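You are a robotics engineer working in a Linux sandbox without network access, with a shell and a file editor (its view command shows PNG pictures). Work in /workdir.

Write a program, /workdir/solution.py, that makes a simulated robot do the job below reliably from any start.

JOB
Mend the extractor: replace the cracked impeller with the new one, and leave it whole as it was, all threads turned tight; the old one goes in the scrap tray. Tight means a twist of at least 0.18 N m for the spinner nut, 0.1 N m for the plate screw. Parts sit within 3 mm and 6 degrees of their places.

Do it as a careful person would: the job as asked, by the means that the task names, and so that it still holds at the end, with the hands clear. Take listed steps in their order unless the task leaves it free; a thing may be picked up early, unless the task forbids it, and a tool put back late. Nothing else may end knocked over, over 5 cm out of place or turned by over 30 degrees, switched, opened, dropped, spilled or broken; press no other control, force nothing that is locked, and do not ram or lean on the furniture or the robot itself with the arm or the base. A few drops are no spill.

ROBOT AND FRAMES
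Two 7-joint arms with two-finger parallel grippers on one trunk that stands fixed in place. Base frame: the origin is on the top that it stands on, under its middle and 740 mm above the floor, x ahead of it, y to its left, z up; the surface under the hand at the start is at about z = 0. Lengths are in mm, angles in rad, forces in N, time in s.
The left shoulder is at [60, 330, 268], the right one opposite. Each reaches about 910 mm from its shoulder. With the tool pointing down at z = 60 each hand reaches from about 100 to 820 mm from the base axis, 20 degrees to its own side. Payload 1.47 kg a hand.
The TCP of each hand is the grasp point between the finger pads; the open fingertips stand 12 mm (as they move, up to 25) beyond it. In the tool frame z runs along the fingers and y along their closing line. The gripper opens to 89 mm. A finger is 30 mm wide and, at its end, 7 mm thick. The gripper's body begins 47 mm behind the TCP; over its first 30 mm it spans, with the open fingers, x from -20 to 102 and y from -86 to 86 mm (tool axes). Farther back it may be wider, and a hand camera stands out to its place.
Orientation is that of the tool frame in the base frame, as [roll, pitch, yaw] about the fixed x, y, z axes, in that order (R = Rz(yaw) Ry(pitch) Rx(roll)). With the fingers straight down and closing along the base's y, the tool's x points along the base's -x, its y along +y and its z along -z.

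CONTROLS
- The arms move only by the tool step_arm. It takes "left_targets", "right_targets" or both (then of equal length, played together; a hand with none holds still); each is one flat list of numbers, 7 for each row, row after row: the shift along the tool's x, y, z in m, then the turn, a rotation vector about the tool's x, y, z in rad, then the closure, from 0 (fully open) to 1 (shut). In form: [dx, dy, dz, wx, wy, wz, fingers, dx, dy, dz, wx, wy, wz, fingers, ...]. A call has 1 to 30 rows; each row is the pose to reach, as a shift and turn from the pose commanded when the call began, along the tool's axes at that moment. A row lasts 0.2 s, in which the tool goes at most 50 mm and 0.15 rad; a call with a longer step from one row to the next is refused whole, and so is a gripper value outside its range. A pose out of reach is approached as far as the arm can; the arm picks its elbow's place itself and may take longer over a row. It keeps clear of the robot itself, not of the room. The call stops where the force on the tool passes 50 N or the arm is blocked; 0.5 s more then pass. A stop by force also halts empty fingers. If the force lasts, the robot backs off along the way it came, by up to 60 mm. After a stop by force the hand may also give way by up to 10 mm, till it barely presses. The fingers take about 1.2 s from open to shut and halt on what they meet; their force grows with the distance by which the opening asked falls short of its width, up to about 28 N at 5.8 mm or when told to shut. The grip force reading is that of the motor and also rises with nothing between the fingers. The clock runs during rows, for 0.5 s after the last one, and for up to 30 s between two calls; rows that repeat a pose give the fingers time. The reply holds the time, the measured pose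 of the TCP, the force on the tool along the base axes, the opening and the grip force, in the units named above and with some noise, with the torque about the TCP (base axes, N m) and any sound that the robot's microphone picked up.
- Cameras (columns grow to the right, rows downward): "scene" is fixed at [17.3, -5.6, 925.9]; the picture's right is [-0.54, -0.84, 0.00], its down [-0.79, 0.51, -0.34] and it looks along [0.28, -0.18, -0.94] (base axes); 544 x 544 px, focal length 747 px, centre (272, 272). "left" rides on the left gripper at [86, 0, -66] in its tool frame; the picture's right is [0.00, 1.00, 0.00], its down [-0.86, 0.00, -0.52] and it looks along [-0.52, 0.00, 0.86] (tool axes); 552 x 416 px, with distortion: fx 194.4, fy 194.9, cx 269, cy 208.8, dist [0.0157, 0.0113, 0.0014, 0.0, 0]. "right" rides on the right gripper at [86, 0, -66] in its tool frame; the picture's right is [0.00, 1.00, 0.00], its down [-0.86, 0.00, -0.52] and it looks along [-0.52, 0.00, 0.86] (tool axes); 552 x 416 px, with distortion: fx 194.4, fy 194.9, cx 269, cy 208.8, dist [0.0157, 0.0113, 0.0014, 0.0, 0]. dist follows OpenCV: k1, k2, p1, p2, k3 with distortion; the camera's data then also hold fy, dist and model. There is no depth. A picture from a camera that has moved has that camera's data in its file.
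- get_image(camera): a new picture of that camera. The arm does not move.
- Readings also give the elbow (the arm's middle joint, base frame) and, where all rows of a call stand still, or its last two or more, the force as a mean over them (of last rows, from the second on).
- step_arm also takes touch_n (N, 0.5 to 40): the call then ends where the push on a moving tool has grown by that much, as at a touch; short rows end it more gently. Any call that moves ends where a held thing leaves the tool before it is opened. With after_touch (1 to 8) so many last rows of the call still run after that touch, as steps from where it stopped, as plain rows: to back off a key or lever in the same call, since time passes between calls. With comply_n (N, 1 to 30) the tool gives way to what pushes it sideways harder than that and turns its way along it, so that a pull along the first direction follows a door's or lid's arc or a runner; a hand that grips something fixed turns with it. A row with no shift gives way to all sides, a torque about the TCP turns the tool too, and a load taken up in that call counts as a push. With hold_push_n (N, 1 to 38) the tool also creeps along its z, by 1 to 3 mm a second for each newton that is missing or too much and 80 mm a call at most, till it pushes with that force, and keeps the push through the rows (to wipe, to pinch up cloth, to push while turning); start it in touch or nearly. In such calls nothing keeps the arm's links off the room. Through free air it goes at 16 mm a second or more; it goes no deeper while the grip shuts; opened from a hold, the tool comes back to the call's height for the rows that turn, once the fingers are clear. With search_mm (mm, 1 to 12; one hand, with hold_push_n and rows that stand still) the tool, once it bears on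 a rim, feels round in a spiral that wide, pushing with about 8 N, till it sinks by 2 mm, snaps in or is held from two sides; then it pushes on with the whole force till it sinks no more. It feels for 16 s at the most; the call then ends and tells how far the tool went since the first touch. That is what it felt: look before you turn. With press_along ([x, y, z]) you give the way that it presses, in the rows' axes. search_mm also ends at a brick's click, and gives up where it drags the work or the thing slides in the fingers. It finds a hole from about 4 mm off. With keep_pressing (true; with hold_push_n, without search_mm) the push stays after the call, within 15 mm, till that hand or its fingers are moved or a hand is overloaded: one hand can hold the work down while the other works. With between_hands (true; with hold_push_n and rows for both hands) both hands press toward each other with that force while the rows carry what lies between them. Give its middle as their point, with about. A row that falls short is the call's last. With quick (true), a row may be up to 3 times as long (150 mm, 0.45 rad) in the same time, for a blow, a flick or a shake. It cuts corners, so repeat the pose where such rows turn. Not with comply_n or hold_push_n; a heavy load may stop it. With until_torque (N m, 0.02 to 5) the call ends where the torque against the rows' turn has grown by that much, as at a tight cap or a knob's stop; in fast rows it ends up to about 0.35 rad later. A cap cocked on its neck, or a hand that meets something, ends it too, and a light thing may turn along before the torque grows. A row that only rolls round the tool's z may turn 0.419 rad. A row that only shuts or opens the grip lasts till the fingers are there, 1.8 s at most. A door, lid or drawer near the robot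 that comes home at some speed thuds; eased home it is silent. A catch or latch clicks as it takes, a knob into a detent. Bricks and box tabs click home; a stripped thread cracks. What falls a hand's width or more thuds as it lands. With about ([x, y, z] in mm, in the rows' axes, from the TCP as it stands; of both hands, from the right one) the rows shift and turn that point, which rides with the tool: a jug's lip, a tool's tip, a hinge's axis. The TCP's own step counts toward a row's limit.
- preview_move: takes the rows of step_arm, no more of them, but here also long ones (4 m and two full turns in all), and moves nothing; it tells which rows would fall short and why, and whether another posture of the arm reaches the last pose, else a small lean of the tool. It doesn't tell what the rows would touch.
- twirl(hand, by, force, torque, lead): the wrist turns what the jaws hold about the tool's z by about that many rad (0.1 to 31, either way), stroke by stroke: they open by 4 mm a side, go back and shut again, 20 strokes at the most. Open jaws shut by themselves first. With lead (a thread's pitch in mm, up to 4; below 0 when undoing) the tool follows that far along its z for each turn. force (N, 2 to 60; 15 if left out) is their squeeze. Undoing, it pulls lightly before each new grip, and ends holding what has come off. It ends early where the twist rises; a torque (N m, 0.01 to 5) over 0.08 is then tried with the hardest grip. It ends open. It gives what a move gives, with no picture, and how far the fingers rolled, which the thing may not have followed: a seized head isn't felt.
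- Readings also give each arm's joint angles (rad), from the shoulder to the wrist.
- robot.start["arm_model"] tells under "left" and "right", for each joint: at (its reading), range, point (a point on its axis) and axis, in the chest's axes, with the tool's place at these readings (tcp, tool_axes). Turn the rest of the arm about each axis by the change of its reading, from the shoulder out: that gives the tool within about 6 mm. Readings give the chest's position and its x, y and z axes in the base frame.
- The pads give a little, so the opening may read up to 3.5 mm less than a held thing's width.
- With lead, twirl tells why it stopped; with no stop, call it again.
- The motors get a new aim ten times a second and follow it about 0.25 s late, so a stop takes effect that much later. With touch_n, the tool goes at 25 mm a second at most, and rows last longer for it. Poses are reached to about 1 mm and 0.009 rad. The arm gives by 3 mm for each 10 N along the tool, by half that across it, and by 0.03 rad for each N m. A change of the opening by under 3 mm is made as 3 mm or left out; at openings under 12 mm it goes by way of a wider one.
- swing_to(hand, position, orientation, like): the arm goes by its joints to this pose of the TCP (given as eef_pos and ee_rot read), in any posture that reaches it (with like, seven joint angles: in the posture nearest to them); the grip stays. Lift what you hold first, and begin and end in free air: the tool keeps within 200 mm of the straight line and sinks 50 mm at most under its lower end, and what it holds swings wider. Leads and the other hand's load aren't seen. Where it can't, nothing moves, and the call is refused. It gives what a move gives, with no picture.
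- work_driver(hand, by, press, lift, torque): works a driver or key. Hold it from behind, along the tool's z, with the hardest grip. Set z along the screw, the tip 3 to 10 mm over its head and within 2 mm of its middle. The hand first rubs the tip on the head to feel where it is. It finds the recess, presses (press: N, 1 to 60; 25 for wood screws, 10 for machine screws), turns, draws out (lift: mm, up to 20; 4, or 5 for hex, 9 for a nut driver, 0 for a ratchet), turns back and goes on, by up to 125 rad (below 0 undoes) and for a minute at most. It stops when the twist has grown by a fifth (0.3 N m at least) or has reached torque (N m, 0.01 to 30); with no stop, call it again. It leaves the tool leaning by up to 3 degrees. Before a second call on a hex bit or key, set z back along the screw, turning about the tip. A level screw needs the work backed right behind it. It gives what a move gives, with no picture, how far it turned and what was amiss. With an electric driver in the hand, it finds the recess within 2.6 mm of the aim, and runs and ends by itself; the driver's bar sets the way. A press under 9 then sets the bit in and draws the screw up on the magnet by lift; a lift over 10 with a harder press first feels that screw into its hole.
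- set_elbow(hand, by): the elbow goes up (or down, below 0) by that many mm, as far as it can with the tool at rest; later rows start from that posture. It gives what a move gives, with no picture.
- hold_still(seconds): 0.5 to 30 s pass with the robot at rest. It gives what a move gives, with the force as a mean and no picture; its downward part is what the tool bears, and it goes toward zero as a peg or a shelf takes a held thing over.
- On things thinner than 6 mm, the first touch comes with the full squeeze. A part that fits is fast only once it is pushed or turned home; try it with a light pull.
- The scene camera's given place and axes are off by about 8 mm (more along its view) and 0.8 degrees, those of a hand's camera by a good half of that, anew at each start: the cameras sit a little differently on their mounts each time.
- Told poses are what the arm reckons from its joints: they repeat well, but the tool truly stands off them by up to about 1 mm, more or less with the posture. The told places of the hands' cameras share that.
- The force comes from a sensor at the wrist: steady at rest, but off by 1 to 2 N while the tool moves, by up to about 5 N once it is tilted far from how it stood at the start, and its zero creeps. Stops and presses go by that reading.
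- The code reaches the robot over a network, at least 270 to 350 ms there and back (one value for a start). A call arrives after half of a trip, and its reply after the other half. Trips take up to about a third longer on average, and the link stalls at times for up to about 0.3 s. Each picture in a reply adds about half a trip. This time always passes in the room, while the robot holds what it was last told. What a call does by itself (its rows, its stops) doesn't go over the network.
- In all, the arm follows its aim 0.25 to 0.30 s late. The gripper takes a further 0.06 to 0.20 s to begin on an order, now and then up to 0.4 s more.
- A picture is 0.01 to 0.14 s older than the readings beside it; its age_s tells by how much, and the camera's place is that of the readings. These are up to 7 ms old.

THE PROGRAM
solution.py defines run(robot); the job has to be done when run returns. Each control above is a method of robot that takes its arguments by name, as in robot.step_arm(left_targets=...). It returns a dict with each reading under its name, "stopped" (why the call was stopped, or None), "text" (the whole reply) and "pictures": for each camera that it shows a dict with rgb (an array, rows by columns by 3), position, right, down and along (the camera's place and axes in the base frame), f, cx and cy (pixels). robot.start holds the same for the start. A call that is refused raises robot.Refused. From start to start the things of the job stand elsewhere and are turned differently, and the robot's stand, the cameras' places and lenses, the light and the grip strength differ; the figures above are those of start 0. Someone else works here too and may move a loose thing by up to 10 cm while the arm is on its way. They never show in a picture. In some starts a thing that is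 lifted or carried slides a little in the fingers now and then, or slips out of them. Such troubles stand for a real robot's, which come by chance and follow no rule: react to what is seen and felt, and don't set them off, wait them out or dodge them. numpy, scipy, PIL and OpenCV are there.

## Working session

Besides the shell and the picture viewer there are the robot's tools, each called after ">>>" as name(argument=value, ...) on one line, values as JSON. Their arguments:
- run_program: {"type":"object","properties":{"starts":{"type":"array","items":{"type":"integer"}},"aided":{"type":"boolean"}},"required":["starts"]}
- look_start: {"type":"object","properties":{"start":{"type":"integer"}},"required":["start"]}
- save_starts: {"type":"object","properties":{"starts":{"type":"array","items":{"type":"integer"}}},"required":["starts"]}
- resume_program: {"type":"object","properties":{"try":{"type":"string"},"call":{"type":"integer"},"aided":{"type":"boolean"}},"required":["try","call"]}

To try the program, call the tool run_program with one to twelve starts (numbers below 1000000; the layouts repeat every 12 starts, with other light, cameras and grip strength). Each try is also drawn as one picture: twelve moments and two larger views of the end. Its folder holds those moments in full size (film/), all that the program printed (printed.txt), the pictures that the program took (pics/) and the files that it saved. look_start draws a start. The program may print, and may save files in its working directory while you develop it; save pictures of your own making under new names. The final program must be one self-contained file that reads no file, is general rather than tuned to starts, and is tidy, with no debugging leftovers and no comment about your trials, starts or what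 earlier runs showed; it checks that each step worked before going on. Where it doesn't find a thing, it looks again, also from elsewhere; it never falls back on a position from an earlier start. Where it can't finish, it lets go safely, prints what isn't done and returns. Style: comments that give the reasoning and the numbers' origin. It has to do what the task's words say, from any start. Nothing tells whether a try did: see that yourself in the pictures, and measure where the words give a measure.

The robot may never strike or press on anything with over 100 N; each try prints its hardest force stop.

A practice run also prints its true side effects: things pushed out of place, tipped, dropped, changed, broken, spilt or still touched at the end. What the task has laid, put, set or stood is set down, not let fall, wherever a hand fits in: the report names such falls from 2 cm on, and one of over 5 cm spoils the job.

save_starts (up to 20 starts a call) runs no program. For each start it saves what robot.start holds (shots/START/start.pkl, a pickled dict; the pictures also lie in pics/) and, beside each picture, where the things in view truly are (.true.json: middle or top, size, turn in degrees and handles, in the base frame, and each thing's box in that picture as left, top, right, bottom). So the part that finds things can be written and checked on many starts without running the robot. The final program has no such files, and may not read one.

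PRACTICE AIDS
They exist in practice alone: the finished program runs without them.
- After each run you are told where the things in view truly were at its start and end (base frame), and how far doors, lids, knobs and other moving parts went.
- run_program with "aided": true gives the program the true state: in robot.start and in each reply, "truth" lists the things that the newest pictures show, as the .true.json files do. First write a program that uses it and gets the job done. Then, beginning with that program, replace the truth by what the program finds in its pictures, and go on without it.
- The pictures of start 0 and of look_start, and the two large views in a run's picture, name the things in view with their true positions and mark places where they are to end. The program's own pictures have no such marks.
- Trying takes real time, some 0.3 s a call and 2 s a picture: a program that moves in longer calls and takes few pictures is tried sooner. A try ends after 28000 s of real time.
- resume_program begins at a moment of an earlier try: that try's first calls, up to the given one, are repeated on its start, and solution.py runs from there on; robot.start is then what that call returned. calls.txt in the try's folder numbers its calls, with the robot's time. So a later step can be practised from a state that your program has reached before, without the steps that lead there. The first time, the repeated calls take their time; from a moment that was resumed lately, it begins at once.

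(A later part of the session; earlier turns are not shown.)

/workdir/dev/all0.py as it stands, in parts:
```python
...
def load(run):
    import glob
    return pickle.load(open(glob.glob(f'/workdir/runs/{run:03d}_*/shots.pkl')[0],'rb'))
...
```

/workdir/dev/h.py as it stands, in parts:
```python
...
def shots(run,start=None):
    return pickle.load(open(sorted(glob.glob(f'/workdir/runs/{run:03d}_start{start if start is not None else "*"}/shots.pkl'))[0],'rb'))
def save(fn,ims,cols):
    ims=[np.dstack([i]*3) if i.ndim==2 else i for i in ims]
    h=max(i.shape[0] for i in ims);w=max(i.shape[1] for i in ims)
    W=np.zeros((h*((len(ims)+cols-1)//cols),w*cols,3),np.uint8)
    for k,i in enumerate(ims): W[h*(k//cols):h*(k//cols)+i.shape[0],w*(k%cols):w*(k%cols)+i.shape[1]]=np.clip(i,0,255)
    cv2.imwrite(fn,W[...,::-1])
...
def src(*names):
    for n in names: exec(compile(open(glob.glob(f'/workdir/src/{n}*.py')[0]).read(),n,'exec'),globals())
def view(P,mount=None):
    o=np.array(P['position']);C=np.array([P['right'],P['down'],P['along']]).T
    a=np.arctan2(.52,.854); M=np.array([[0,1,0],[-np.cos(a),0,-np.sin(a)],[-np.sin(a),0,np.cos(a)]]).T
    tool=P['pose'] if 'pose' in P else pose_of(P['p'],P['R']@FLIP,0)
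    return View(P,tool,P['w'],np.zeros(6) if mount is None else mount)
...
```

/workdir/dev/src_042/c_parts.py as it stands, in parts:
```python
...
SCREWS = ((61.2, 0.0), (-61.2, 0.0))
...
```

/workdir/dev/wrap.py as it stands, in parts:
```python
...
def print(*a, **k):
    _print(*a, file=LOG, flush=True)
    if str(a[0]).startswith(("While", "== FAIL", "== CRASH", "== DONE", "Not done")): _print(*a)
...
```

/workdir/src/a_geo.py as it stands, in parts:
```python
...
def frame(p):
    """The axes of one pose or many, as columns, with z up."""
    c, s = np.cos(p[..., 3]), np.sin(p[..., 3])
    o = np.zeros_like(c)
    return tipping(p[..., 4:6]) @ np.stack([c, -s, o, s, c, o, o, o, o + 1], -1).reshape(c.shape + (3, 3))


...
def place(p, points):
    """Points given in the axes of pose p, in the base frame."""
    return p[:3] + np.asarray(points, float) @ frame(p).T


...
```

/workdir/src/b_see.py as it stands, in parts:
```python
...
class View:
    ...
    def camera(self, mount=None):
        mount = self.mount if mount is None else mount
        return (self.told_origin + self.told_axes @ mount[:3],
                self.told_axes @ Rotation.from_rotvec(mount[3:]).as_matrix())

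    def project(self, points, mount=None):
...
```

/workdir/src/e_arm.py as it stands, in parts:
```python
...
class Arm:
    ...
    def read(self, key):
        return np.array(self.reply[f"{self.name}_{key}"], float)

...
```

```bash
cd /workdir; cat dev/lg.sh dev/wrap.py dev/h.py; grep -n "^== " runs/042_start103/log.txt | head -20; ls runs | tr '\n' ' ' | cut -c1-1500
```

```text
#!/bin/bash
# lg.sh run start from to [exclude]
awk -v a=$3 -v b=$4 '{ if (match($0,/^  #[0-9]+/)) c=substr($0,4,RLENGTH-3)+0; if (c>=a && c<=b) print }' /workdir/runs/0$1_start$2/log.txt | grep -vE "${5:-search}" | sed 's/: the force on the tool.*/ TOUCH/; s/: the torque grew.*/ TORQ/; s/ J-\?[0-9]*\/-\?[0-9]*\/-\?[0-9]*//; s/(right hand)//; s/(left hand)//; s/^ *//; s/  */ /g' | cut -c1-170


# ======================= development wrapper (not part of the final program) =======================
import pickle, time, traceback, sys
np.set_printoptions(precision=2, suppress=True, linewidth=220)
_print = print; LOG = open("log.txt", "w")
def print(*a, **k):
    _print(*a, file=LOG, flush=True)
    if str(a[0]).startswith(("While", "== FAIL", "== CRASH", "== DONE", "Not done")): _print(*a)
SHOTS = []; TRUTH = {}; STATE = {}
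TN = {"screw": "plate screw", "housing": "fan housing", "grille": "fan grille", "plate": "inlet plate", "nut": "spinner nut", "old impeller": "cracked impeller",
      "new impeller": "new impeller", "tray": "scrap tray", "stand": "screwdriver stand", "driver": "cross screwdriver"}
def fp(p): return "(%.1f %.1f %.1f y%.1f l%.1f,%.1f)" % (*p[:3], *np.degrees(p[3:6]))
_play, _look, _fit, _search, _reaches = Arm.play, Arm.look, fit, search, Arm.reaches
CALLS = [0]
class Counting:
    def __init__(s, r): s.r = r; s.start = r.start; s.Refused = r.Refused
    def __getattr__(s, n):
        f = getattr(s.r, n)
        def g(**k):
            out = f(**k); CALLS[0] += 1; STATE["last"] = out
            return out
        return g
def play(self, poses, **o):
    who = [f.name for f in traceback.extract_stack(limit=5)[:-1] if f.name not in ("move", "rise", "wait", "<lambda>", "roll")][-1]
    try:
        return _play(self, poses, **o)
    except self.robot.Refused as e: print("    refused", str(e)[:150]); raise
    finally:
        r = self.reply; heard = " ".join(x for x in r["text"].split("\n") if x.startswith("heard"))
        print("  #%d t%.0f %s %s n%d %s %s F%s Mz%.2f w%.1f J%d/%d/%d %s %s" % (CALLS[0], r["clock"], self.name[0], who, len(np.atleast_2d(poses)),
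              ",".join("%s%g" % (k[0], v) for k, v in o.items() if k != "press_along"), fp(self.pose), np.round(self.read("ft_force"), 1), self.read("moment")[2], self.width, *np.degrees(self.read("joint angles")[1:4]),
              (r["stopped"] or "")[11:75], heard), flush=True)
def look(self):
    v = _look(self); r = STATE["last"]; P = dict(r["pictures"][self.name])
    P.update(cam=self.name, pose=v.tool, w=self.width, truth=r.get("truth"), mount=self.mount.copy(), call=CALLS[0], step=STATE.get("step"),
             load=self.load and self.load.name, held=None if self.load is None else self.held.copy(), who=[f.name for f in traceback.extract_stack(limit=7)[:-1]])
    SHOTS.append(P); TRUTH.clear()
    for t in r.get("truth") or []:
        if "centre" in t: TRUTH.setdefault(t["name"], []).append(t)
    if "plate screw" in TRUTH and STATE.get("step", 0) > 1: print("      screws", [(t["centre"], t["foot_top_z"], t["tilt"]) for t in TRUTH["plate screw"]])
    return v
def fit(views, part, guess, *a, **k):
    t0 = time.process_time(); p, s = _fit(views, part, guess, *a, **k); e = ""
    for t in sorted(TRUTH.get(TN.get(part.name), []), key=lambda t: np.linalg.norm(p[:2] - t["centre"][:2]))[:1]:
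        c = np.array(t["centre"][:2], float); y = np.radians(t["yaw"])
        if part.name == "housing": c -= 17 * heading(y + QUARTER)
        mid = place(p, (0, 0, part.height / 2))
        e = "err %s dyaw %.1f true z %s tilt %s" % (mid[:2] - c, np.degrees(wrap(p[3] - y, QUARTER)) if part.period else 0, t["foot_top_z"], t["tilt"])
    print("    fit[%d] %s x%d %s share %.2f moved %.1f %s" % (len(SHOTS) - 1, part.name, len(views), fp(p), s, np.linalg.norm((p - guess)[:3]), e), flush=True)
    return p, s
def search(views, part, *a):
    p, s = _search(views, part, *a); print("    search %s %s %.2f" % (part.name, fp(p), s)); return p, s
def reaches(self, way):
    ok = _reaches(self, way)
    if not ok: print("    unreachable", self.name, len(way), fp(way[-1]), STATE["last"]["text"][:150].replace("\n", " | "))
    return ok
Arm.play, Arm.look, Arm.reaches = play, look, reaches
def snapshot(job):
    return dict(seat=job.nut.seat.copy(), parts={p.name: p.pose for p in job.room.parts}, arms={a.name: dict(mount=a.mount.copy(), aim=a.aim.copy(), opening=a.opening, load=a.load and a.load.name, held=a.held) for a in job.arms},
                room=(job.room.easel, job.room.table, job.room.walls), job={k: (v.copy() if isinstance(v, (list, np.ndarray)) else v) for k, v in vars(job).items() if k in KEEP})
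KEEP = ("caught", "tight", "turns", "closed", "levels", "nut_on", "slid", "driver_turn")
def run(robot):
    robot = Counting(robot); job = Job(robot); snaps = {}; first = 0
    if RESUME:
        first = RESUME[1]; S = pickle.loads(RESUME[0])
        for p in job.room.parts: p.pose = S["parts"][p.name]
        for a in job.arms:
            d = S["arms"][a.name]; a.mount[:] = d["mount"]; a.aim = d["aim"]; a.opening = d["opening"]; a.held = d["held"]
            a.load = next((p for p in job.room.parts if p.name == d["load"]), None)
        job.room.easel, job.room.table, job.room.walls = S["room"]; vars(job).update(S["job"]); job.nut.seat = S["seat"]
    try:
        for k, (name, step) in enumerate(job.steps()):
            if k < first: continue
            if k >= STOP: break
            STATE["step"] = k; snaps[k] = (CALLS[0], pickle.dumps(snapshot(job)))
            print("== STEP %d %s at call %d cpu %.0f" % (k, name, CALLS[0], time.process_time()), flush=True)
            if not job.attempt(name, step):
                print("== FAILED", name); break
            if k == 0: print("   easel", job.room.easel, "sides", job.room.walls, "fan", fp(job.housing.pose), "mounts", [a.mount * [1, 1, 1, 57.3, 57.3, 57.3] for a in job.arms])
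        else: print("== DONE")
    except Exception: print("== CRASH"); print(traceback.format_exc()); _print(traceback.format_exc()[-500:])
    snaps["end"] = (CALLS[0], pickle.dumps(snapshot(job)))
    pickle.dump(SHOTS, open("shots.pkl", "wb")); pickle.dump(snaps, open("snaps.pkl", "wb"))
import sys,glob,pickle,json,time
import numpy as np, cv2
np.set_printoptions(precision=2, suppress=True, linewidth=220)
def shots(run,start=None):
    return pickle.load(open(sorted(glob.glob(f'/workdir/runs/{run:03d}_start{start if start is not None else "*"}/shots.pkl'))[0],'rb'))
def save(fn,ims,cols):
    ims=[np.dstack([i]*3) if i.ndim==2 else i for i in ims]
    h=max(i.shape[0] for i in ims);w=max(i.shape[1] for i in ims)
    W=np.zeros((h*((len(ims)+cols-1)//cols),w*cols,3),np.uint8)
    for k,i in enumerate(ims): W[h*(k//cols):h*(k//cols)+i.shape[0],w*(k%cols):w*(k%cols)+i.shape[1]]=np.clip(i,0,255)
    cv2.imwrite(fn,W[...,::-1])
def truth(S,name):
    for P in S:
        for t in P.get('truth') or []:
            if t['name']==name and 'centre' in t: return np.r_[t['centre'],t['yaw']]
def src(*names):
    for n in names: exec(compile(open(glob.glob(f'/workdir/src/{n}*.py')[0]).read(),n,'exec'),globals())
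def view(P,mount=None):
    o=np.array(P['position']);C=np.array([P['right'],P['down'],P['along']]).T
    a=np.arctan2(.52,.854); M=np.array([[0,1,0],[-np.cos(a),0,-np.sin(a)],[-np.sin(a),0,np.cos(a)]]).T
    tool=P['pose'] if 'pose' in P else pose_of(P['p'],P['R']@FLIP,0)
    return View(P,tool,P['w'],np.zeros(6) if mount is None else mount)
def draw(v,part,p,scale=2,box=None):
    im=cv2.resize(v.rgb.astype(np.uint8),None,fx=scale,fy=scale,interpolation=cv2.INTER_CUBIC)
    im[cv2.resize(v.clear,None,fx=scale,fy=scale)==0,2]=255
    eye=(v.camera()[0]-p[:3])@frame(p); allp=[]
    for e in part.edges:
        pts=e.points
        if e.foot is not None: pts=np.where((np.sum((eye-pts)*e.normals,1)>0)[:,None],e.foot,pts)
        uv=(v.project(place(p,pts))+.5)*scale-.5; allp.append(uv)
        for q in uv: cv2.circle(im,(int(q[0]*8),int(q[1]*8)),10,(255,0,255),-1,cv2.LINE_AA,3)
    if box:
        c=np.vstack(allp).mean(0); im=cv2.getRectSubPix(im,(box,box),(float(c[0]),float(c[1])))
    return im
def fake(tool,w=89,rgb=None):
    a=np.arctan2(.52,.854); M=np.array([[0,1,0],[-np.cos(a),0,-np.sin(a)],[-np.sin(a),0,np.cos(a)]]).T
    R=frame(tool)@FLIP; C=R@M
    P=dict(rgb=np.zeros((416,552,3),np.uint8) if rgb is None else rgb,position=tool[:3]+R@[86.4,0,-66.6],right=C[:,0],down=C[:,1],along=C[:,2],f=194.4,fy=194.9,cx=269,cy=208.8,dist=[0.0157,0.0113,0.0014,0,0])
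    return View(P,tool,w,np.zeros(6))
def unproject(v,uv):
    K=np.array([[v.focal[0],0,v.centre[0]],[0,v.focal[1],v.centre[1]],[0,0,1]]); o,C=v.camera()
    xy=cv2.undistortPoints(np.array(uv,float).reshape(-1,1,2),K,v.dist).reshape(-1,2); d=np.c_[xy,np.ones(len(xy))]@C.T
    return o,d
def onplane(v,uv,p,axis,val):
    o,d=unproject(v,uv); F=frame(p); o=(o-p[:3])@F; d=d@F
    return o+d*((val-o[axis])/d[:,axis])[:,None]
def flat(v,p,z,half,cell):
    G=grid((0,0),half,cell,z); return v.sample(v.rgb,v.project(place(p,G)))[::-1]
class Stub:
    class Refused(Exception): pass
    def __init__(s): s.start=pickle.load(open(sorted(glob.glob('/workdir/shots/*/start.pkl'))[0],'rb'))
def offjob(run,start,k='end'):
    job=Job(Stub()); S=pickle.loads(pickle.load(open(f'/workdir/runs/{run:03d}_start{start}/snaps.pkl','rb'))[k][1])
    for p in job.room.parts: p.pose=S['parts'].get(p.name)
    for a in job.arms:
        d=S['arms'][a.name]; a.mount[:]=d['mount']; a.aim=a.rest.copy(); a.opening=89
    job.room.easel,job.room.table,w=S['room']
    job.room.walls=w if len(w)==3 else (*w,max(MAP[job.room.table][:,0].max(),595 if start%12==4 else 0))
    if run<=35:
        e,w=job.room.easel,job.room.walls; job.room.easel=None; job.room.walls=(-1e9,1e9,1e9); x,y,_=MAP[job.room.table].T
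        job.room.table|=(job.room.distance(MAP)<20)&np.all((MAP>=[x.min(),y.min(),0])&(MAP<=[x.max(),y.max(),0]),-1); job.room.easel,job.room.walls=e,w
    vars(job).update(S['job']); return job
1:== STEP 0 finding the things at call 0 cpu 0
66:== STEP 1 taking off the grille at call 40 cpu 15
111:== STEP 2 undoing the plate screws at call 79 cpu 24
287:== STEP 3 taking off the plate at call 218 cpu 26
310:== STEP 4 taking off the spinner nut at call 233 cpu 27
394:== STEP 5 putting the cracked impeller in the tray at call 310 cpu 28
420:== STEP 6 putting in the new impeller at call 329 cpu 29
450:== STEP 7 tightening the spinner nut at call 350 cpu 29
534:== STEP 8 putting on the plate at call 426 cpu 30
565:== STEP 9 tightening the plate screws at call 448 cpu 31
1070:== FAILED tightening the plate screws
002_start4 004_start0 006_start6 007_start6 008_start6 009_start6 010_start6 011_start6 012_start6 013_start6 014_start6 015_start6 016_start6 017_start6 018_start6 019_start6 020_start6 021_start6 022_start6 023_start6 024_start6 025_start6 026_start6 027_start6 028_start6 029_start6 030_start6 031_start6 032_start12 032_start13 032_start14 032_start15 032_start16 032_start17 032_start18 032_start19 032_start20 032_start21 032_start22 032_start23 033_start24 033_start25 033_start26 033_start27 033_start28 033_start29 033_start30 033_start31 033_start32 033_start33 033_start34 033_start35 034_start36 034_start37 034_start38 034_start39 034_start40 034_start41 034_start42 034_start43 034_start44 034_start45 034_start46 034_start47 035_start48 035_start49 035_start50 035_start51 035_start52 035_start53 035_start54 035_start55 035_start56 035_start57 035_start58 035_start59 036_start60 036_start61 036_start62 036_start63 036_start64 036_start65 036_start66 036_start67 036_start68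 036_start69 036_start70 036_start71 037_start70 038_start70 039_start72 039_start73 039_start74 039_start75 039_start76 039_start77 039_start78 039_start79 039_start80 039_start81 039_start82 039_start83 040_start76 041_start84 041_start85 041_start88 041_start89 041_start92 041_start95 042_start100 042_start101 042_start102 042_start103 042_start104 042_start105 042_start106 042_start107 042_start96 042_start97 042_start98 042_start99 043_start101 044_start103 044_start108 044_start109 044_start110 044
```

```bash
cd /workdir; for f in runs/039_start*/log.txt runs/042_start*/log.txt; do if grep -q "STEP 8" $f; then echo "--- $f"; awk '/^== STEP 8/{p=1} /^== STEP 9/{p=0; q=1} p&&/ (align|lower|wiggle|release) /{print} p&&/screws/{s=$0} q&&/screws \[/{print s; print; exit}' $f | sed 's/: the force on the tool.*/ TOUCH/; s/ J-\?[0-9]*\/-\?[0-9]*\/-\?[0-9]*//; s/(right hand)//; s/(left hand)//; s/^ *//; s/  */ /g; s/ l-\?[0-9.]*,-\?[0-9.]*//; s/ w8[0-9.]*//; s/^#[0-9]* t[0-9]* . //' | grep -v "^release" | cut -c1-130; fi; done
```

```text
--- runs/039_start72/log.txt
align n3 (421.9 340.6 85.7 y30.5) F[-0.2 -0.3 0.2] Mz-0.01 
align n3 (422.0 339.4 86.5 y30.4) F[-0.5 0. 0.1] Mz0.00 
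align n3 (227.2 -170.8 82.0 y-51.3) F[-0.1 -0.3 -1.6] Mz0.00 
lower n4 t3 (227.2 -171.6 76.4 y-51.2) F[-0.7 0.3 -0.9] Mz-0.02 row 4 TOUCH
wiggle n18 h3 (227.1 -171.7 76.2 y-51.0) F[-1.3 0.3 2.5] Mz0.03 
lower n3 t3 (226.8 -171.5 75.9 y-51.0) F[-0.1 -0.1 0. ] Mz0.00 row 3 TOUCH
wiggle n18 h3 (227.3 -171.0 75.5 y-51.3) F[-0.1 -1.3 2.2] Mz0.07 
lower n3 t3 (227.2 -171.0 75.5 y-51.4) F[-0.4 -0.2 0. ] Mz-0.02 row 2 TOUCH
wiggle n18 h3 (228.0 -171.8 75.4 y-51.5) F[ 0.9 -2.8 1.8] Mz-0.17 
lower n3 t3 (227.6 -170.9 75.4 y-51.5) F[-0.3 -0.5 0.9] Mz-0.02 row 2 TOUCH
wiggle n18 h3 (228.5 -171.2 75.2 y-51.3) F[ 2.5 -1.2 1.9] Mz-0.13 
lower n3 t3 (228.7 -170.4 75.2 y-51.3) F[ 1.6 -1.2 -0.1] Mz-0.03 row 2 TOUCH
align n3 (228.6 -170.1 138.0 y38.7) F[0. 0.3 0.5] Mz0.00 
align n3 (226.6 -167.9 145.3 y37.8) F[-0.1 0. 0.5] Mz0.01 
align n3 (248.5 -189.6 144.4 y37.4) F[-0.1 0.2 0.6] Mz0.01 
align n3 (248.5 -189.5 144.8 y37.9) F[ 0. -0.3 0.7] Mz0.01 
align n3 (248.1 -188.5 145.7 y37.4) F[-0.3 0.1 0.9] Mz0.00 
align n3 (270.7 -210.1 145.1 y37.5) F[-0.2 0.1 0.6] Mz0.01 
align n3 (291.2 -236.2 144.4 y37.2) F[-0.1 0.1 0.5] Mz0.01 
--- runs/039_start74/log.txt
align n3 (500.3 -379.4 85.9 y22.0) F[-0.5 -0.7 0.5] Mz0.00 
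align n3 (176.3 -97.8 87.4 y55.3) F[-0.7 -0.7 -0.7] Mz0.01 
lower n5 t3 (176.4 -98.1 80.9 y55.3) F[-0.9 -1. -2.9] Mz0.03 row 3 TOUCH
wiggle n18 h3 (177.1 -97.6 72.4 y55.0) F[-0.6 -1. 1.5] Mz0.02 
lower n1 t3 (176.2 -97.1 72.7 y55.2) F[-0.4 -1.1 -0.3] Mz0.02 row 1 TOUCH
screws [([166.0, -38.0, 78.0], [69.0, 87.0], 0), ([188.0, -157.0, 77.0], [68.0, 86.0], 0)]
screws [([189.0, -156.0, 57.0], [48.0, 66.0], 0)]
--- runs/039_start75/log.txt
align n3 (299.8 300.2 85.7 y-7.3) F[-0.1 0.3 -0.1] Mz0.00 
align n3 (301.0 300.3 85.7 y-7.3) F[ 0. 0.4 -0.3] Mz-0.01 
align n3 (300.6 300.2 86.7 y-7.8) F[ 0. 0.3 -0.2] Mz-0.01 
align n3 (185.5 -136.6 86.0 y-39.9) F[-0.1 0.1 -1.3] Mz0.00 
align n3 (185.8 -136.8 85.0 y-39.9) F[-0.2 0.7 -0.9] Mz-0.02 
align n3 (184.3 -136.9 85.3 y-39.9) F[ 0.1 0.3 -1.4] Mz0.01 
lower n5 t3 (184.3 -137.0 85.1 y-40.0) F[-0.1 0.8 -0.8] Mz-0.05 row 2 TOUCH
wiggle n18 h3 (184.9 -137.4 74.8 y-39.8) F[-0.4 -1.8 1.8] Mz0.14 
lower n2 t3 (184.6 -137.1 74.6 y-39.9) F[-0.4 0.6 -0.1] Mz-0.01 row 2 TOUCH
wiggle n18 h3 (185.1 -136.9 73.8 y-40.0) F[0.5 0.6 2.1] Mz-0.03 
lower n2 t3 (184.7 -137.1 73.3 y-40.1) F[ 0.1 0.1 -0.6] Mz0.04 row 2 TOUCH
screws [([181.0, -74.0, 78.0], [69.0, 87.0], 0), ([193.0, -195.0, 78.0], [69.0, 87.0], 0)]
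screws [([180.0, -76.0, 57.0], [48.0, 66.0], 0), ([191.0, -198.0, 57.0], [48.0, 66.0], 0)]
--- runs/039_start76/log.txt
align n3 (200.3 539.9 86.7 y84.9) F[0.1 0.3 0.4] Mz0.01 
align n3 (254.2 -59.9 87.4 y-75.4) F[-0.1 0.1 -0.5] Mz0.01 
align n3 (254.5 -60.5 88.2 y-74.9) F[-0.1 0.3 -0.7] Mz0.02 
align n3 (255.1 -59.4 87.8 y-74.9) F[ 0. 0. -0.6] Mz0.00 
lower n5 t3 (254.8 -59.7 72.4 y-75.0) F[-0.3 0.3 0.2] Mz-0.01 row 5 TOUCH
screws [([224.0, -115.0, 76.0], [67.0, 85.0], 0), ([286.0, -10.0, 76.0], [67.0, 85.0], 0)]
screws [([224.0, -114.0, 57.0], [48.0, 66.0], 0), ([286.0, -9.0, 57.0], [48.0, 66.0], 0)]
--- runs/039_start78/log.txt
align n3 (365.3 -498.6 85.1 y-29.1) F[-1.2 1.7 -0.4] Mz0.00 
align n3 (362.0 -500.0 85.5 y-29.1) F[-0.9 1.5 -0.3] Mz0.00 
align n3 (167.5 -41.3 86.8 y15.5) F[-1. 2.1 -1.8] Mz0.01 
lower n5 t3 (166.8 -41.6 78.3 y15.5) F[-1.6 0.5 -7.8] Mz0.01 row 4 TOUCH
wiggle n18 h3 (167.8 -41.3 72.5 y15.5) F[-0.1 0.7 2.2] Mz0.02 
lower n1 t3 (167.3 -41.2 72.4 y15.6) F[-1.1 1.7 -0.1] Mz0.03 row 1 TOUCH
screws [([116.0, -8.0, 77.0], [68.0, 86.0], 0), ([222.0, -70.0, 77.0], [68.0, 86.0], 0)]
screws [([112.0, -11.0, 58.0], [48.0, 69.0], 40)]
--- runs/039_start79/log.txt
align n3 (480.2 420.0 86.0 y40.7) F[-0.1 0.7 -0.6] Mz-0.02 
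align n3 (480.5 420.3 86.4 y40.7) F[-0.3 0.9 -0.5] Mz-0.02 
align n3 (480.0 419.2 87.1 y40.2) F[-0.2 0.9 -0.5] Mz-0.02 
align n3 (165.9 123.6 88.7 y-51.9) F[-0.2 0.6 -1.6] Mz-0.02 
lower n5 t3 (165.4 124.4 79.0 y-51.9) F[-0.8 1.5 -6.9] Mz0.01 row 4 TOUCH
wiggle n18 h3 (165.9 123.9 73.0 y-52.0) F[ 0.1 -0.7 -1.1] Mz-0.11 
lower n1 t3 (165.9 123.8 73.0 y-52.0) F[-0.5 0.8 0.3] Mz-0.05 row 1 TOUCH
screws [([173.0, 185.0, 77.0], [68.0, 86.0], 0), ([160.0, 63.0, 77.0], [68.0, 86.0], 0)]
screws [([160.0, 62.0, 57.0], [48.0, 66.0], 0)]
--- runs/039_start80/log.txt
align n3 (401.2 -539.7 85.2 y-60.2) F[-0.3 0.2 0.1] Mz0.01 
align n3 (399.8 -539.9 86.9 y-60.7) F[-0.3 0.1 0.2] Mz0.01 
align n3 (399.1 -540.7 86.5 y-60.7) F[-0.6 0.2 0.2] Mz0.00 
align n3 (202.5 -131.3 88.8 y93.2) F[-0.5 0.2 -0.8] Mz-0.02 
align n3 (203.3 -130.7 89.4 y92.7) F[-0.4 0.3 -1.1] Mz0.00 
lower n5 t3 (203.3 -130.8 73.3 y92.7) F[-0.5 0.3 -0.8] Mz-0.01 row 5 TOUCH
screws [([157.0, -91.0, 76.0], [67.0, 85.0], 0), ([248.0, -172.0, 77.0], [68.0, 86.0], 0)]
screws [([249.0, -172.0, 57.0], [48.0, 66.0], 0)]
--- runs/042_start100/log.txt
align n3 (200.7 539.7 86.7 y84.8) F[ 0. -0.6 0.6] Mz0.04 
align n3 (257.7 -63.8 87.8 y-83.4) F[-0.1 -0.4 -0.6] Mz0.04 
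align n3 (256.7 -64.1 87.8 y-83.9) F[ 0. -0.4 -0.4] Mz0.04 
lower n5 t3 (256.4 -63.7 73.1 y-83.9) F[-0.1 -0.6 -0.3] Mz0.03 row 5 TOUCH
screws [([220.0, -110.0, 77.0], [68.0, 86.0], 0), ([295.0, -14.0, 77.0], [68.0, 86.0], 0)]
screws [([219.0, -111.0, 57.0], [48.0, 66.0], 0), ([295.0, -16.0, 57.0], [48.0, 66.0], 0)]
--- runs/042_start102/log.txt
align n3 (360.1 -499.8 87.0 y-29.6) F[-0.4 0.1 0.2] Mz-0.01 
align n3 (177.1 -46.5 89.4 y12.4) F[-0.5 -0.4 -0.8] Mz-0.01 
align n3 (176.0 -45.4 88.5 y12.4) F[-0.4 -0.3 -0.7] Mz0.00 
align n3 (175.9 -46.2 88.1 y12.4) F[-0.3 -0.3 -0.7] Mz-0.01 
lower n5 t3 (175.9 -46.1 73.1 y12.4) F[-0.4 0. -0.3] Mz-0.01 row 5 TOUCH
screws [([127.0, -13.0, 77.0], [68.0, 86.0], 0), ([229.0, -79.0, 77.0], [68.0, 86.0], 0)]
screws [([125.0, -14.0, 57.0], [48.0, 66.0], 0), ([228.0, -79.0, 57.0], [48.0, 66.0], 0)]
--- runs/042_start103/log.txt
align n3 (478.1 422.2 87.1 y41.4) F[ 0.5 -0.1 -0.2] Mz-0.01 
align n3 (479.2 421.3 86.3 y40.9) F[0.3 0.1 0. ] Mz-0.01 
align n3 (479.6 421.0 87.2 y40.9) F[ 0.3 0. -0.1] Mz0.00 
align n3 (168.1 122.3 87.5 y-50.7) F[ 0.3 0. -1.4] Mz-0.01 
lower n5 t3 (168.4 122.3 81.5 y-50.7) F[ 0.1 0.4 -3.2] Mz-0.02 row 4 TOUCH
wiggle n18 h3 (168.4 121.8 72.7 y-50.5) F[ 1. -0.2 0.9] Mz-0.03 
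lower n1 t3 (168.3 122.0 72.6 y-50.6) F[ 0.5 -0.4 -1.1] Mz-0.01 row 1 TOUCH
screws [([173.0, 185.0, 76.0], [67.0, 85.0], 0), ([161.0, 63.0, 75.0], [66.0, 84.0], 0)]
screws [([162.0, 62.0, 57.0], [48.0, 66.0], 0)]
--- runs/042_start104/log.txt
align n3 (400.9 -519.6 86.5 y-57.4) F[-0.2 0. -0.7] Mz0.02 
align n3 (400.4 -520.0 86.7 y-57.6) F[-0.4 -0.5 -0.7] Mz0.00 
align n3 (192.7 -134.9 88.1 y91.7) F[ 0.3 -0.3 -1.2] Mz0.01 
align n3 (191.9 -135.8 88.0 y92.2) F[-0.3 -0.2 -1.3] Mz0.01 
lower n5 t3 (192.1 -135.6 73.5 y92.2) F[-0.3 -0.5 -1.4] Mz0.01 row 5 TOUCH
screws [([147.0, -94.0, 77.0], [68.0, 86.0], 0), ([236.0, -177.0, 77.0], [68.0, 86.0], 0)]
screws [([237.0, -177.0, 57.0], [48.0, 66.0], 0)]
--- runs/042_start105/log.txt
align n3 (98.5 580.3 86.8 y81.3) F[-0.5 -0.9 0.3] Mz0.00 
align n3 (99.9 580.9 86.5 y81.3) F[-0.3 -0.6 0.2] Mz0.00 
align n3 (100.7 580.9 86.6 y80.8) F[-0.7 -0.9 0.1] Mz0.01 
align n3 (175.5 114.2 87.6 y-50.5) F[-0.5 -0.9 -1. ] Mz0.01 
lower n5 t3 (176.2 112.8 73.1 y-50.5) F[-0.1 -0.8 0.1] Mz0.03 row 5 TOUCH
screws [([183.0, 174.0, 77.0], [68.0, 86.0], 0), ([172.0, 52.0, 76.0], [67.0, 85.0], 0)]
screws [([182.0, 173.0, 57.0], [48.0, 66.0], 0), ([171.0, 51.0, 57.0], [48.0, 66.0], 0)]
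--- runs/042_start107/log.txt
align n3 (398.6 320.0 86.9 y-1.8) F[ 0.1 -0.2 -0.3] Mz-0.03 
align n3 (398.5 320.1 86.9 y-1.3) F[-0.1 -0.3 -0.1] Mz-0.01 
align n3 (398.4 320.1 86.2 y-1.8) F[ 0. -0.3 -0.3] Mz-0.02 
align n3 (212.5 -189.0 88.0 y-41.8) F[ 0. -0.2 -1.3] Mz-0.01 
align n3 (212.0 -189.3 88.2 y-42.3) F[ 0. -0.1 -1.4] Mz-0.01 
lower n5 t3 (211.3 -189.1 73.0 y-42.2) F[ 0.3 -0.1 -1. ] Mz0.02 row 5 TOUCH
screws [([211.0, -129.0, 77.0], [68.0, 86.0], 0), ([218.0, -251.0, 77.0], [68.0, 86.0], 0)]
screws [([209.0, -129.0, 57.0], [48.0, 66.0], 0), ([216.0, -251.0, 57.0], [48.0, 66.0], 0)]
--- runs/042_start97/log.txt
align n3 (321.2 259.8 86.4 y-15.1) F[-0.9 0.5 0.6] Mz-0.01 
align n3 (166.2 -154.9 88.4 y-72.4) F[-1. 0.5 -0.4] Mz-0.01 
align n3 (166.0 -154.6 88.2 y-72.9) F[-0.9 0.5 -0.4] Mz0.00 
lower n5 t3 (165.7 -153.3 78.7 y-72.9) F[-1.2 1.2 -6.9] Mz-0.02 row 4 TOUCH
wiggle n18 h3 (166.1 -154.6 73.6 y-72.9) F[-1.3 -0.3 0.2] Mz0.05 
lower n1 t3 (166.1 -154.5 72.5 y-73.0) F[-0.9 0.6 -0.2] Mz-0.01 row 1 TOUCH
screws [([113.0, -125.0, 78.0], [69.0, 87.0], 0), ([221.0, -181.0, 78.0], [69.0, 87.0], 0)]
screws [([112.0, -126.0, 57.0], [48.0, 66.0], 0), ([220.0, -183.0, 57.0], [48.0, 66.0], 0)]
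--- runs/042_start98/log.txt
align n3 (500.3 -379.3 86.5 y22.0) F[ 0.6 -0.1 -0.4] Mz0.00 
align n3 (500.0 -380.2 86.3 y22.0) F[ 0.7 0. -0.8] Mz0.00 
align n3 (175.5 -99.7 86.9 y62.0) F[ 0.5 -0.3 -1.7] Mz0.00 
align n3 (176.6 -100.3 88.1 y61.5) F[ 0.4 -0.1 -1.7] Mz0.01 
align n3 (175.9 -99.9 87.3 y61.5) F[ 0.4 -0.3 -1.7] Mz0.00 
lower n5 t3 (176.2 -99.8 81.4 y61.5) F[ 0.5 -0.3 -1.5] Mz0.03 row 4 TOUCH
wiggle n18 h3 (176.7 -99.8 72.3 y61.3) F[-0.7 1.1 -0.1] Mz-0.23 
lower n1 t3 (176.7 -99.8 72.3 y61.3) F[-0.1 -0.1 1. ] Mz0.01 row 1 TOUCH
screws [([157.0, -41.0, 77.0], [68.0, 86.0], 0), ([193.0, -158.0, 76.0], [67.0, 85.0], 0)]
screws [([193.0, -157.0, 57.0], [48.0, 66.0], 0)]
```

```bash
cd /workdir; cat > dev/e70.py <<'E'
exec(open('dev/h.py').read()); src('a','b','c')
S=shots(42,104)
ims=[]
for k,P in enumerate(S):
    if P['step'] in (4,5,6,7,8): print(k,P['step'],P['pose'][:4],P['load'],P['who'][-3:])
E
python3 dev/e70.py
```

```text
29 4 [ 192.3  -137.    137.9    -1.38] None ['locate', 'outlooks', 'look']
30 4 [ 299.7  -259.5   108.4    -0.21] nut ['take_off_nut', 'park', 'check_load']
31 5 [ 190.7  -136.2   117.7     0.79] None ['locate', 'outlooks', 'look']
32 5 [ 237.3  -455.3   118.1    -0.78] old impeller ['locate', 'outlooks', 'look']
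33 5 [ 237.3  -455.3   118.1    -0.78] old impeller ['scrap_old', 'bring_round', 'check_load']
34 5 [ 240.9  -640.8   118.     -1.04] old impeller ['free_hands', 'park', 'check_load']
35 5 [ 241.2  -640.3   105.4    -0.65] None ['locate', 'outlooks', 'look']
36 5 [ 238.2  -457.2   117.1    -0.78] old impeller ['locate', 'outlooks', 'look']
37 5 [ 238.2  -457.2   117.1    -0.78] old impeller ['scrap_old', 'bring_round', 'check_load']
38 6 [287.5   81.1  103.2   -0.79] None ['locate', 'outlooks', 'look']
39 6 [ 190.6  -137.1   115.3    -1.13] new impeller ['locate', 'outlooks', 'look']
40 6 [ 190.6  -137.1   115.3    -1.13] new impeller ['put_in_new', 'bring_round', 'check_load']
41 7 [ 299.9  -261.     95.7     0.18] None ['locate', 'outlooks', 'look']
42 7 [ 190.5  -134.2   107.8     3.34] nut ['locate', 'outlooks', 'look']
43 7 [ 190.5  -134.2   107.8     3.34] nut ['put_on_nut', 'start_nut', 'check_load']
44 8 [ 191.3  -136.    140.7     1.62] None ['locate', 'outlooks', 'look']
45 8 [ 400.7 -519.5   86.1   -1. ] None ['locate', 'outlooks', 'look']
46 8 [ 191.8 -135.9   98.3    1.6] plate ['put_on_plate', 'bring_square', 'check_load']
```

```bash
cd /workdir; cat src/b_see.py
```

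```text
# ---------------------------------------------------------------------------------- the parts

class Edge:
    """Points on a visible edge of a part, with their outward normals, in the part's axes.

    With a width it is a bright strip of that width, else a step down in the colour channel.
    Where the camera stands outside a side wall, the outline runs along the wall's foot instead.
    """

    def __init__(self, outline, channel, width=0.0, foot=None):
        self.points, self.normals = outline
        self.channel, self.width = channel, width
        self.foot = None if foot is None else foot[0]


def square(half, z, count=12):
    t, one = np.linspace(-0.85, 0.85, count), np.ones(count)
    unit = np.vstack([np.c_[one, t], np.c_[t, one], np.c_[-one, t], np.c_[t, -one]])
    return np.c_[unit * half, np.full(4 * count, z)], np.c_[np.trunc(unit), np.zeros(4 * count)]


def ring(radius, z, centre=(0.0, 0.0), count=36):
    normals = np.c_[heading(np.arange(count) * 2 * np.pi / count).T, np.zeros(count)]
    return normals * radius + [centre[0], centre[1], z], normals


def mirrored(points, normal):
    """These points and their mirror images across the x axis, all with one normal."""
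    points, normals = np.array(points, float), np.tile(np.array(normal, float), (len(points), 1))
    return np.vstack([points, points * [1, -1, 1]]), np.vstack([normals, normals * [1, -1, 1]])


class Part:
    """A thing's shape and, once it is known, its pose.

    half, height: the box around it, with more boxes (x, y, half x, half y, top) in extra;
    period: the turn after which its edges look the same (0: round);
    grip: height of the TCP over its underside, the hand's turn, the part's width there, and the
    opening to come in with; home: the height of its underside in the fan.
    """

    def __init__(self, name, half, height, period, edges, grip=(0, 0, 0, 0), home=0.0, extra=()):
        self.name, self.half, self.height = name, np.broadcast_to(half, 2), height
        self.period, self.edges, self.home = period, edges, home
        self.grip_height, self.grip_turn, self.grip_width, self.opening = grip
        self.boxes = [(0, 0, *self.half, height), *extra]
        outline = square(self.half, 0, 8)[0] if period else ring(self.half[0], 0, count=12)[0]
        corners = [(x, y, 0) for x in (-self.half[0], self.half[0]) for y in (-self.half[1], self.half[1])]
        self.outline = np.vstack([outline, corners]) if period else outline
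        self.play = np.array([5, 1, 3, 0.02, 0.06, 0.005])  # how far it may lie off in the fingers
        self.pose = None  # set only while it lies loose, out of its place in its host
        self.host, self.seat = None, pose((0, 0), home, 0)

    @property
    def at(self):
        if self.pose is not None:
            return self.pose.copy()
        return None if self.host is None or self.host.pose is None else compose(self.host.pose, self.seat)

    @property
    def aside(self):
        return self.pose is not None and self.pose[2] < 8


# ---------------------------------------------------------------------------------- pictures

# Mixes of red, green and blue in which each part stands out from the table and its neighbours.
CHANNELS = {"white": (0.1, 0.4, 0.5), "dark": (-0.4, -0.4, -0.2), "red": (1.0, -1.0, 0.0),
            "green": (-0.6, 1.0, 0.0), "blue": (-1.0, 0.2, 0.8), "wood": (0.25, 0.75, -1.0),
            "steel": (1.0, 0.0, 0.0)}


def finger_reach(width):
    """How far the fingertips stand beyond the TCP: they swing on 52 mm links."""
    return np.sqrt(52.0 ** 2 - ((width - 20) / 2) ** 2) - 26.75


class View:
    """One picture of a hand camera. mount is that camera's shared, calibrated mounting error."""

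    def __init__(self, picture, tool, width, mount):
        self.rgb = picture["rgb"].astype(np.float32)
        self.told_origin = np.array(picture["position"], float)
        self.told_axes = np.array([picture["right"], picture["down"], picture["along"]], float).T
        self.focal = np.array([picture["f"], picture.get("fy", picture["f"])])
        self.centre = np.array([picture["cx"], picture["cy"]])
        self.dist = np.array(picture.get("dist", np.zeros(5)), float)
        self.tool, self.mount, self.planes = tool, mount, {}

        # The fingers, their links and the gripper's body (from 27 mm behind the TCP) hide the rest.
        clear = np.ones(self.rgb.shape[:2], np.uint8)
        inner, tip = width / 2 - 1, -finger_reach(width) - 1
        for side in (-1, 1):
            for outline in (((inner, tip), (inner + 9, tip), (inner, 25), (inner + 17, 25)),
                            ((inner, 8), (inner + 26, 8), (inner - 8, 45), (inner + 50, 45))):
                corners = [(x, side * y, z) for x in (-17, 17) for y, z in outline]
                pixels = self.project(place(tool, corners), np.zeros(6))
                cv2.fillConvexPoly(clear, cv2.convexHull(pixels.astype(np.int32)), 0)
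        clear[int(self.project(place(tool, (0, 0, 38)), np.zeros(6))[1]):] = 0
        self.clear = cv2.erode(clear, np.ones((11, 11), np.uint8), borderValue=0)

    def hide(self, part, at):
        """Leaves out the part at that pose, and what lies behind it."""
        points = place(at, np.vstack([part.outline, part.outline + [0, 0, part.height]]))
        hull = cv2.convexHull(self.project(points).astype(np.int32))
        cv2.fillConvexPoly(self.clear, hull, 0)
        cv2.polylines(self.clear, [hull], True, 0, 11)

    def camera(self, mount=None):
        mount = self.mount if mount is None else mount
        return (self.told_origin + self.told_axes @ mount[:3],
                self.told_axes @ Rotation.from_rotvec(mount[3:]).as_matrix())

    def project(self, points, mount=None):
        origin, axes = self.camera(mount)
        c = (np.asarray(points) - origin) @ axes
        depth = np.maximum(c[..., 2], 0.3 * np.abs(c[..., :2]).max(-1) + 1e-6)  # keeps what is behind outside
        x, y = c[..., 0] / depth, c[..., 1] / depth
        k1, k2, p1, p2, k3 = self.dist
        r2 = x * x + y * y
        gain = 1 + r2 * (k1 + r2 * (k2 + r2 * k3))
        return self.centre + self.focal * np.stack([x * gain + 2 * p1 * x * y + p2 * (r2 + 2 * x * x),
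                                                    y * gain + 2 * p2 * x * y + p1 * (r2 + 2 * y * y)], -1)

    def plane(self, channel):
        if channel not in self.planes:
            self.planes[channel] = self.rgb @ np.float32(CHANNELS[channel])
        return self.planes[channel]

    def sample(self, image, pixels):
        pixels = np.asarray(pixels, np.float32)
        flat = pixels.reshape(-1, pixels.shape[-2], 2)
        return cv2.remap(image, flat, None, cv2.INTER_LINEAR).reshape(pixels.shape[:-1] + image.shape[2:])

    def sees(self, pixels):
        return self.sample(self.clear, pixels) > 0

    def trace(self, edge, points, normals, reach):
        """Seeks the edge within reach pixels across each expected point.

        Returns the pixels found, the directions sought in, which were in view and which showed it.
        """
        pixels = self.project(points)
        along = self.project(points + np.cross(normals, [0, 0, 1])) - pixels
        along /= np.linalg.norm(along, axis=1, keepdims=True) + 1e-9
        across = along[:, ::-1] * [1, -1]
        scale = np.sum((self.project(points + normals) - pixels) * across, 1)
        across *= np.sign(scale)[:, None]
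        steps = np.arange(-reach, reach + 0.1, 0.25)

        def drop(offset):
            def profile(shift):
                spots = pixels[:, None] + (steps + (offset + shift)[:, None])[..., None] * across[:, None]
                return sum(self.sample(self.plane(edge.channel), spots + a * along[:, None]) for a in (-1.5, 0, 1.5))
            return (profile(-0.75) - profile(0.75)) / 3

        half = edge.width * np.abs(scale) / 2
        strength = np.maximum(drop(half), 0)
        if edge.width:
            strength = np.sqrt(strength * np.maximum(-drop(-half), 0))
        strength = ndimage.gaussian_filter1d(strength, 2, axis=1, mode="nearest")
        best = strength.argmax(1)
        inside = np.clip(best, 1, len(steps) - 2)
        before, peak, after = (strength[np.arange(len(points)), inside + k] for k in (-1, 0, 1))
        fine = np.clip((before - after) / (2 * (before - 2 * peak + after) - 1e-6), -1, 1)
        found = pixels + (steps[inside] + 0.25 * fine)[:, None] * across
        visible = self.sees(pixels)
        return found, across, visible, visible & (best == inside) & (peak > 5)  # 5: above the grain


def grid(centre, half, cell, z):
    """A level grid of points; rows run along y, columns along x."""
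    half = np.broadcast_to(half, 2)
    x, y = (centre[k] + cell * np.arange(-(half[k] // cell), half[k] // cell + 1) for k in (0, 1))
    return np.stack(np.broadcast_arrays(x[None], y[:, None], float(z)), -1)


def stencil(edge_list, yaw, cell):
    """What the edges look like from straight above: +1 on their bright side, -1 on the dark one."""
    band = 2.5 * cell
    size = int((max(np.linalg.norm(e.points[:, :2], axis=1).max() + e.width for e in edge_list) + band) / cell) + 1
    spots = grid((0, 0), size * cell, cell, 0) @ frame(pose((0, 0), 0, yaw))
    image = np.zeros(spots.shape[:2], np.float32)
    for edge in edge_list:
        apart, nearest = cKDTree(edge.points[:, :2]).query(spots[..., :2])
        out = np.sum((spots - edge.points[nearest]) * edge.normals[nearest], -1)
        if edge.width:
            out = np.abs(out) - edge.width / 2
        spacing = np.linalg.norm(edge.points[1] - edge.points[0])
        near = (np.abs(out) < band) & (apart < band + edge.width / 2 + spacing / 2)
        image[near] = np.clip(-2 * out[near] / cell, -1, 1)
    used = image != 0
    image[used] -= image[used].mean()
    return image / np.linalg.norm(image), used.astype(np.float32)


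def search(views, part, z, centre, half):
    """The best match for a part that stands at height z, within half of centre: (pose, score).

    Each picture is laid flat at the height of the part's first edge and correlated with the
    stencil. Only a real part lies at the same place in all of them; the leaflet's prints do not.
    """
    level = part.edges[0].points[0, 2]
    edge_list = [e for e in part.edges if abs(e.points[0, 2] - level) < 3]
    cell = float(np.clip(part.half[0] / 18, 1, 2.5 if len(edge_list) > 1 or part.edges[0].width else 4))
    spots = grid(centre, np.add(half, 1.5 * part.half[0]), cell, z + level)
    yaws = np.arange(0, part.period, 0.06) if part.period else [0.0]
    stencils = [stencil(edge_list, yaw, cell) for yaw in yaws]
    used = np.max([u for _, u in stencils], 0)
    scores, turns = [], []
    for view in views:
        pixels = view.project(spots)
        seen = view.sees(pixels)
        flat = view.sample(view.plane(edge_list[0].channel), pixels)
        flat = np.where(seen, flat - np.median(flat[seen]) if seen.any() else 0, 0).astype(np.float32)
        mean, power = (cv2.filter2D(f, -1, used / used.sum()) for f in (flat, flat * flat))
        spread = np.sqrt(np.maximum(power - mean * mean, 0) + 10 ** 2)  # 10: less is no contrast
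        match = np.array([cv2.filter2D(flat, -1, s) / np.sqrt(u.sum()) for s, u in stencils]) / spread
        scores.append(match.max(0))
        turns.append(match.argmax(0))
    # Uncalibrated cameras are off by up to 12 mm each.
    slack = np.ones((2 * int(12 / cell) + 1,) * 2, np.uint8)
    scores = np.array(scores) * np.all(np.abs(spots[..., :2] - centre[:2]) <= half, -1)
    votes = sum(cv2.dilate(np.maximum(s, 0) ** 3, slack) for s in scores)
    scores *= cv2.dilate(np.uint8(votes >= votes.max()), slack)
    k, row, column = np.unravel_index(scores.argmax(), scores.shape)
    return pose(spots[row, column], z, yaws[turns[k][row, column]]), float(scores[k, row, column])


# How far each of a pose's six numbers may be off before a fit (0: it is taken as known).
STANDING = np.array([20, 20, 0, 0.3, 0, 0])
ANY_HEIGHT = np.array([20, 20, 20, 0.3, 0, 0])
FALLEN = np.array([20, 20, 10, 0.3, 0.03, 0.03])
MOUNTING = np.array([5, 5, 5, 0.01, 0.01, 0.01])  # as far as the cameras are said to be off


def fit(views, part, guess, doubt=STANDING, reach=6.0, seems_at=None, about=np.zeros(6)):
    """Fits the part's edges to the pictures: (pose, share of the points in view that agree).

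    doubt is given for the pose about in the part's axes, reach in pixels. Given the pose at which the
    part seems to be in each picture, the mounting error of their camera is fitted too, and stored.
    """
    calibrate = seems_at is not None
    doubt = np.r_[doubt * [1, 1, 1, part.period > 0, 1, 1], MOUNTING * calibrate]
    free = doubt > 0
    now = np.r_[np.zeros(6), views[0].mount]
    pivot, back = compose(guess, about), inverse(about)
    axes = frame(pivot)
    least = 0.3 * sum(len(edge.points) for edge in part.edges)  # a few points prove nothing

    def misses(values):
        trial = now.copy()
        trial[free] = values
        return np.concatenate([
            np.sum((view.project(pivot[:3] + place(trial, points) @ axes.T, trial[6:] if calibrate else None)
                    - found) * across, 1) for view, points, found, across in matches])

    for pixels in (reach, max(0.6 * reach, 3), 3, 2.5):
        matches, in_view = [], 0
        for view, at in zip(views, seems_at or [compose(compose(pivot, now[:6]), back)] * len(views)):
            eye = (view.camera()[0] - at[:3]) @ frame(at)
            rows = []
            for edge in part.edges:
                points = edge.points
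                if edge.foot is not None:
                    outside = np.sum((eye - points) * edge.normals, 1) > 0
                    points = np.where(outside[:, None], edge.foot, points)
                found, across, visible, good = view.trace(edge, place(at, points), edge.normals @ frame(at).T, pixels)
                rows.append((place(back, points[good]), found[good], across[good]))
                in_view += visible.sum()
            matches.append((view, *map(np.vstack, zip(*rows))))
        if sum(len(m[1]) for m in matches) < 8:
            return guess.copy(), 0.0
        soft = 4.0 if seems_at else pixels / 6  # misses beyond this many pixels count ever less
        now[free] = least_squares(lambda v: np.r_[soft * np.arcsinh(misses(v) / soft), v / doubt[free]],
                                  now[free], x_scale=doubt[free], max_nfev=15).x
        seems_at = None
        if calibrate:
            views[0].mount[:] = now[6:]
    agreeing = np.sum(np.abs(misses(now[free])) < 1.2)
    return compose(compose(pivot, now[:6]), back), float(agreeing / max(in_view, least))


def seeming_pose(view, part, near, half):
    """Where a camera that isn't calibrated shows the part, at whatever height: (pose, share)."""
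    guess, _ = max((search([view], part, near[2] + up, near, half) for up in (-10, -5, 0, 5, 10)), key=lambda s: s[1])
    guess[3] = near[3] + wrap(guess[3] - near[3], part.period)
    return fit([view], part, guess, ANY_HEIGHT, 4)
```

```bash
cd /workdir; cat > dev/e71.py <<'E'
exec(open('dev/h.py').read()); src('a','b','c')
S=shots(42,104); sn=pickle.load(open('runs/042_start104/snaps.pkl','rb')); H=pickle.loads(sn[8][1])['parts']['housing']; print(H)
ims=[]
for k in (29,31,39,42,44,46):
    P=S[k]; v=view(P,P['mount'])
    best=None
    for s in SCREWS:
        pt=place(H,(*s,52)); d=np.linalg.norm(v.camera()[0]-pt)
        if best is None or d<best[0]: best=(d,pt)
    uv=v.project(best[1]); print(k,best[0],uv,(v.camera()[0]-best[1])@frame(H))
    im=cv2.getRectSubPix(P['rgb'],(80,80),(float(uv[0]),float(uv[1]))); im=cv2.resize(im,None,fx=5,fy=5,interpolation=cv2.INTER_CUBIC)
    ims.append(im)
save('dev/v1.png',ims,3)
save('dev/v2.png',[cv2.resize(S[k]['rgb'],None,fx=1.4,fy=1.4) for k in (44,46)],2)
E
python3 dev/e71.py
```

```text
[ 191.11 -136.31    0.      5.54    0.      0.  ]
29 164.89950325675912 [214.1  151.91] [  8.3  -58.51 153.95]
31 163.6272330705806 [337.38 206.8 ] [-50.73  96.23 122.23]
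39 138.22973625158932 [231.6  143.38] [ 17.25 -34.54 132.73]
42 140.70154138737158 [328.34 182.1 ] [  1.25 -67.76 123.3 ]
44 170.6485985009885 [206.24 157.12] [  2.    67.89 156.55]
46 133.92580830332213 [186.39 178.17] [  3.56  69.84 114.22]
```

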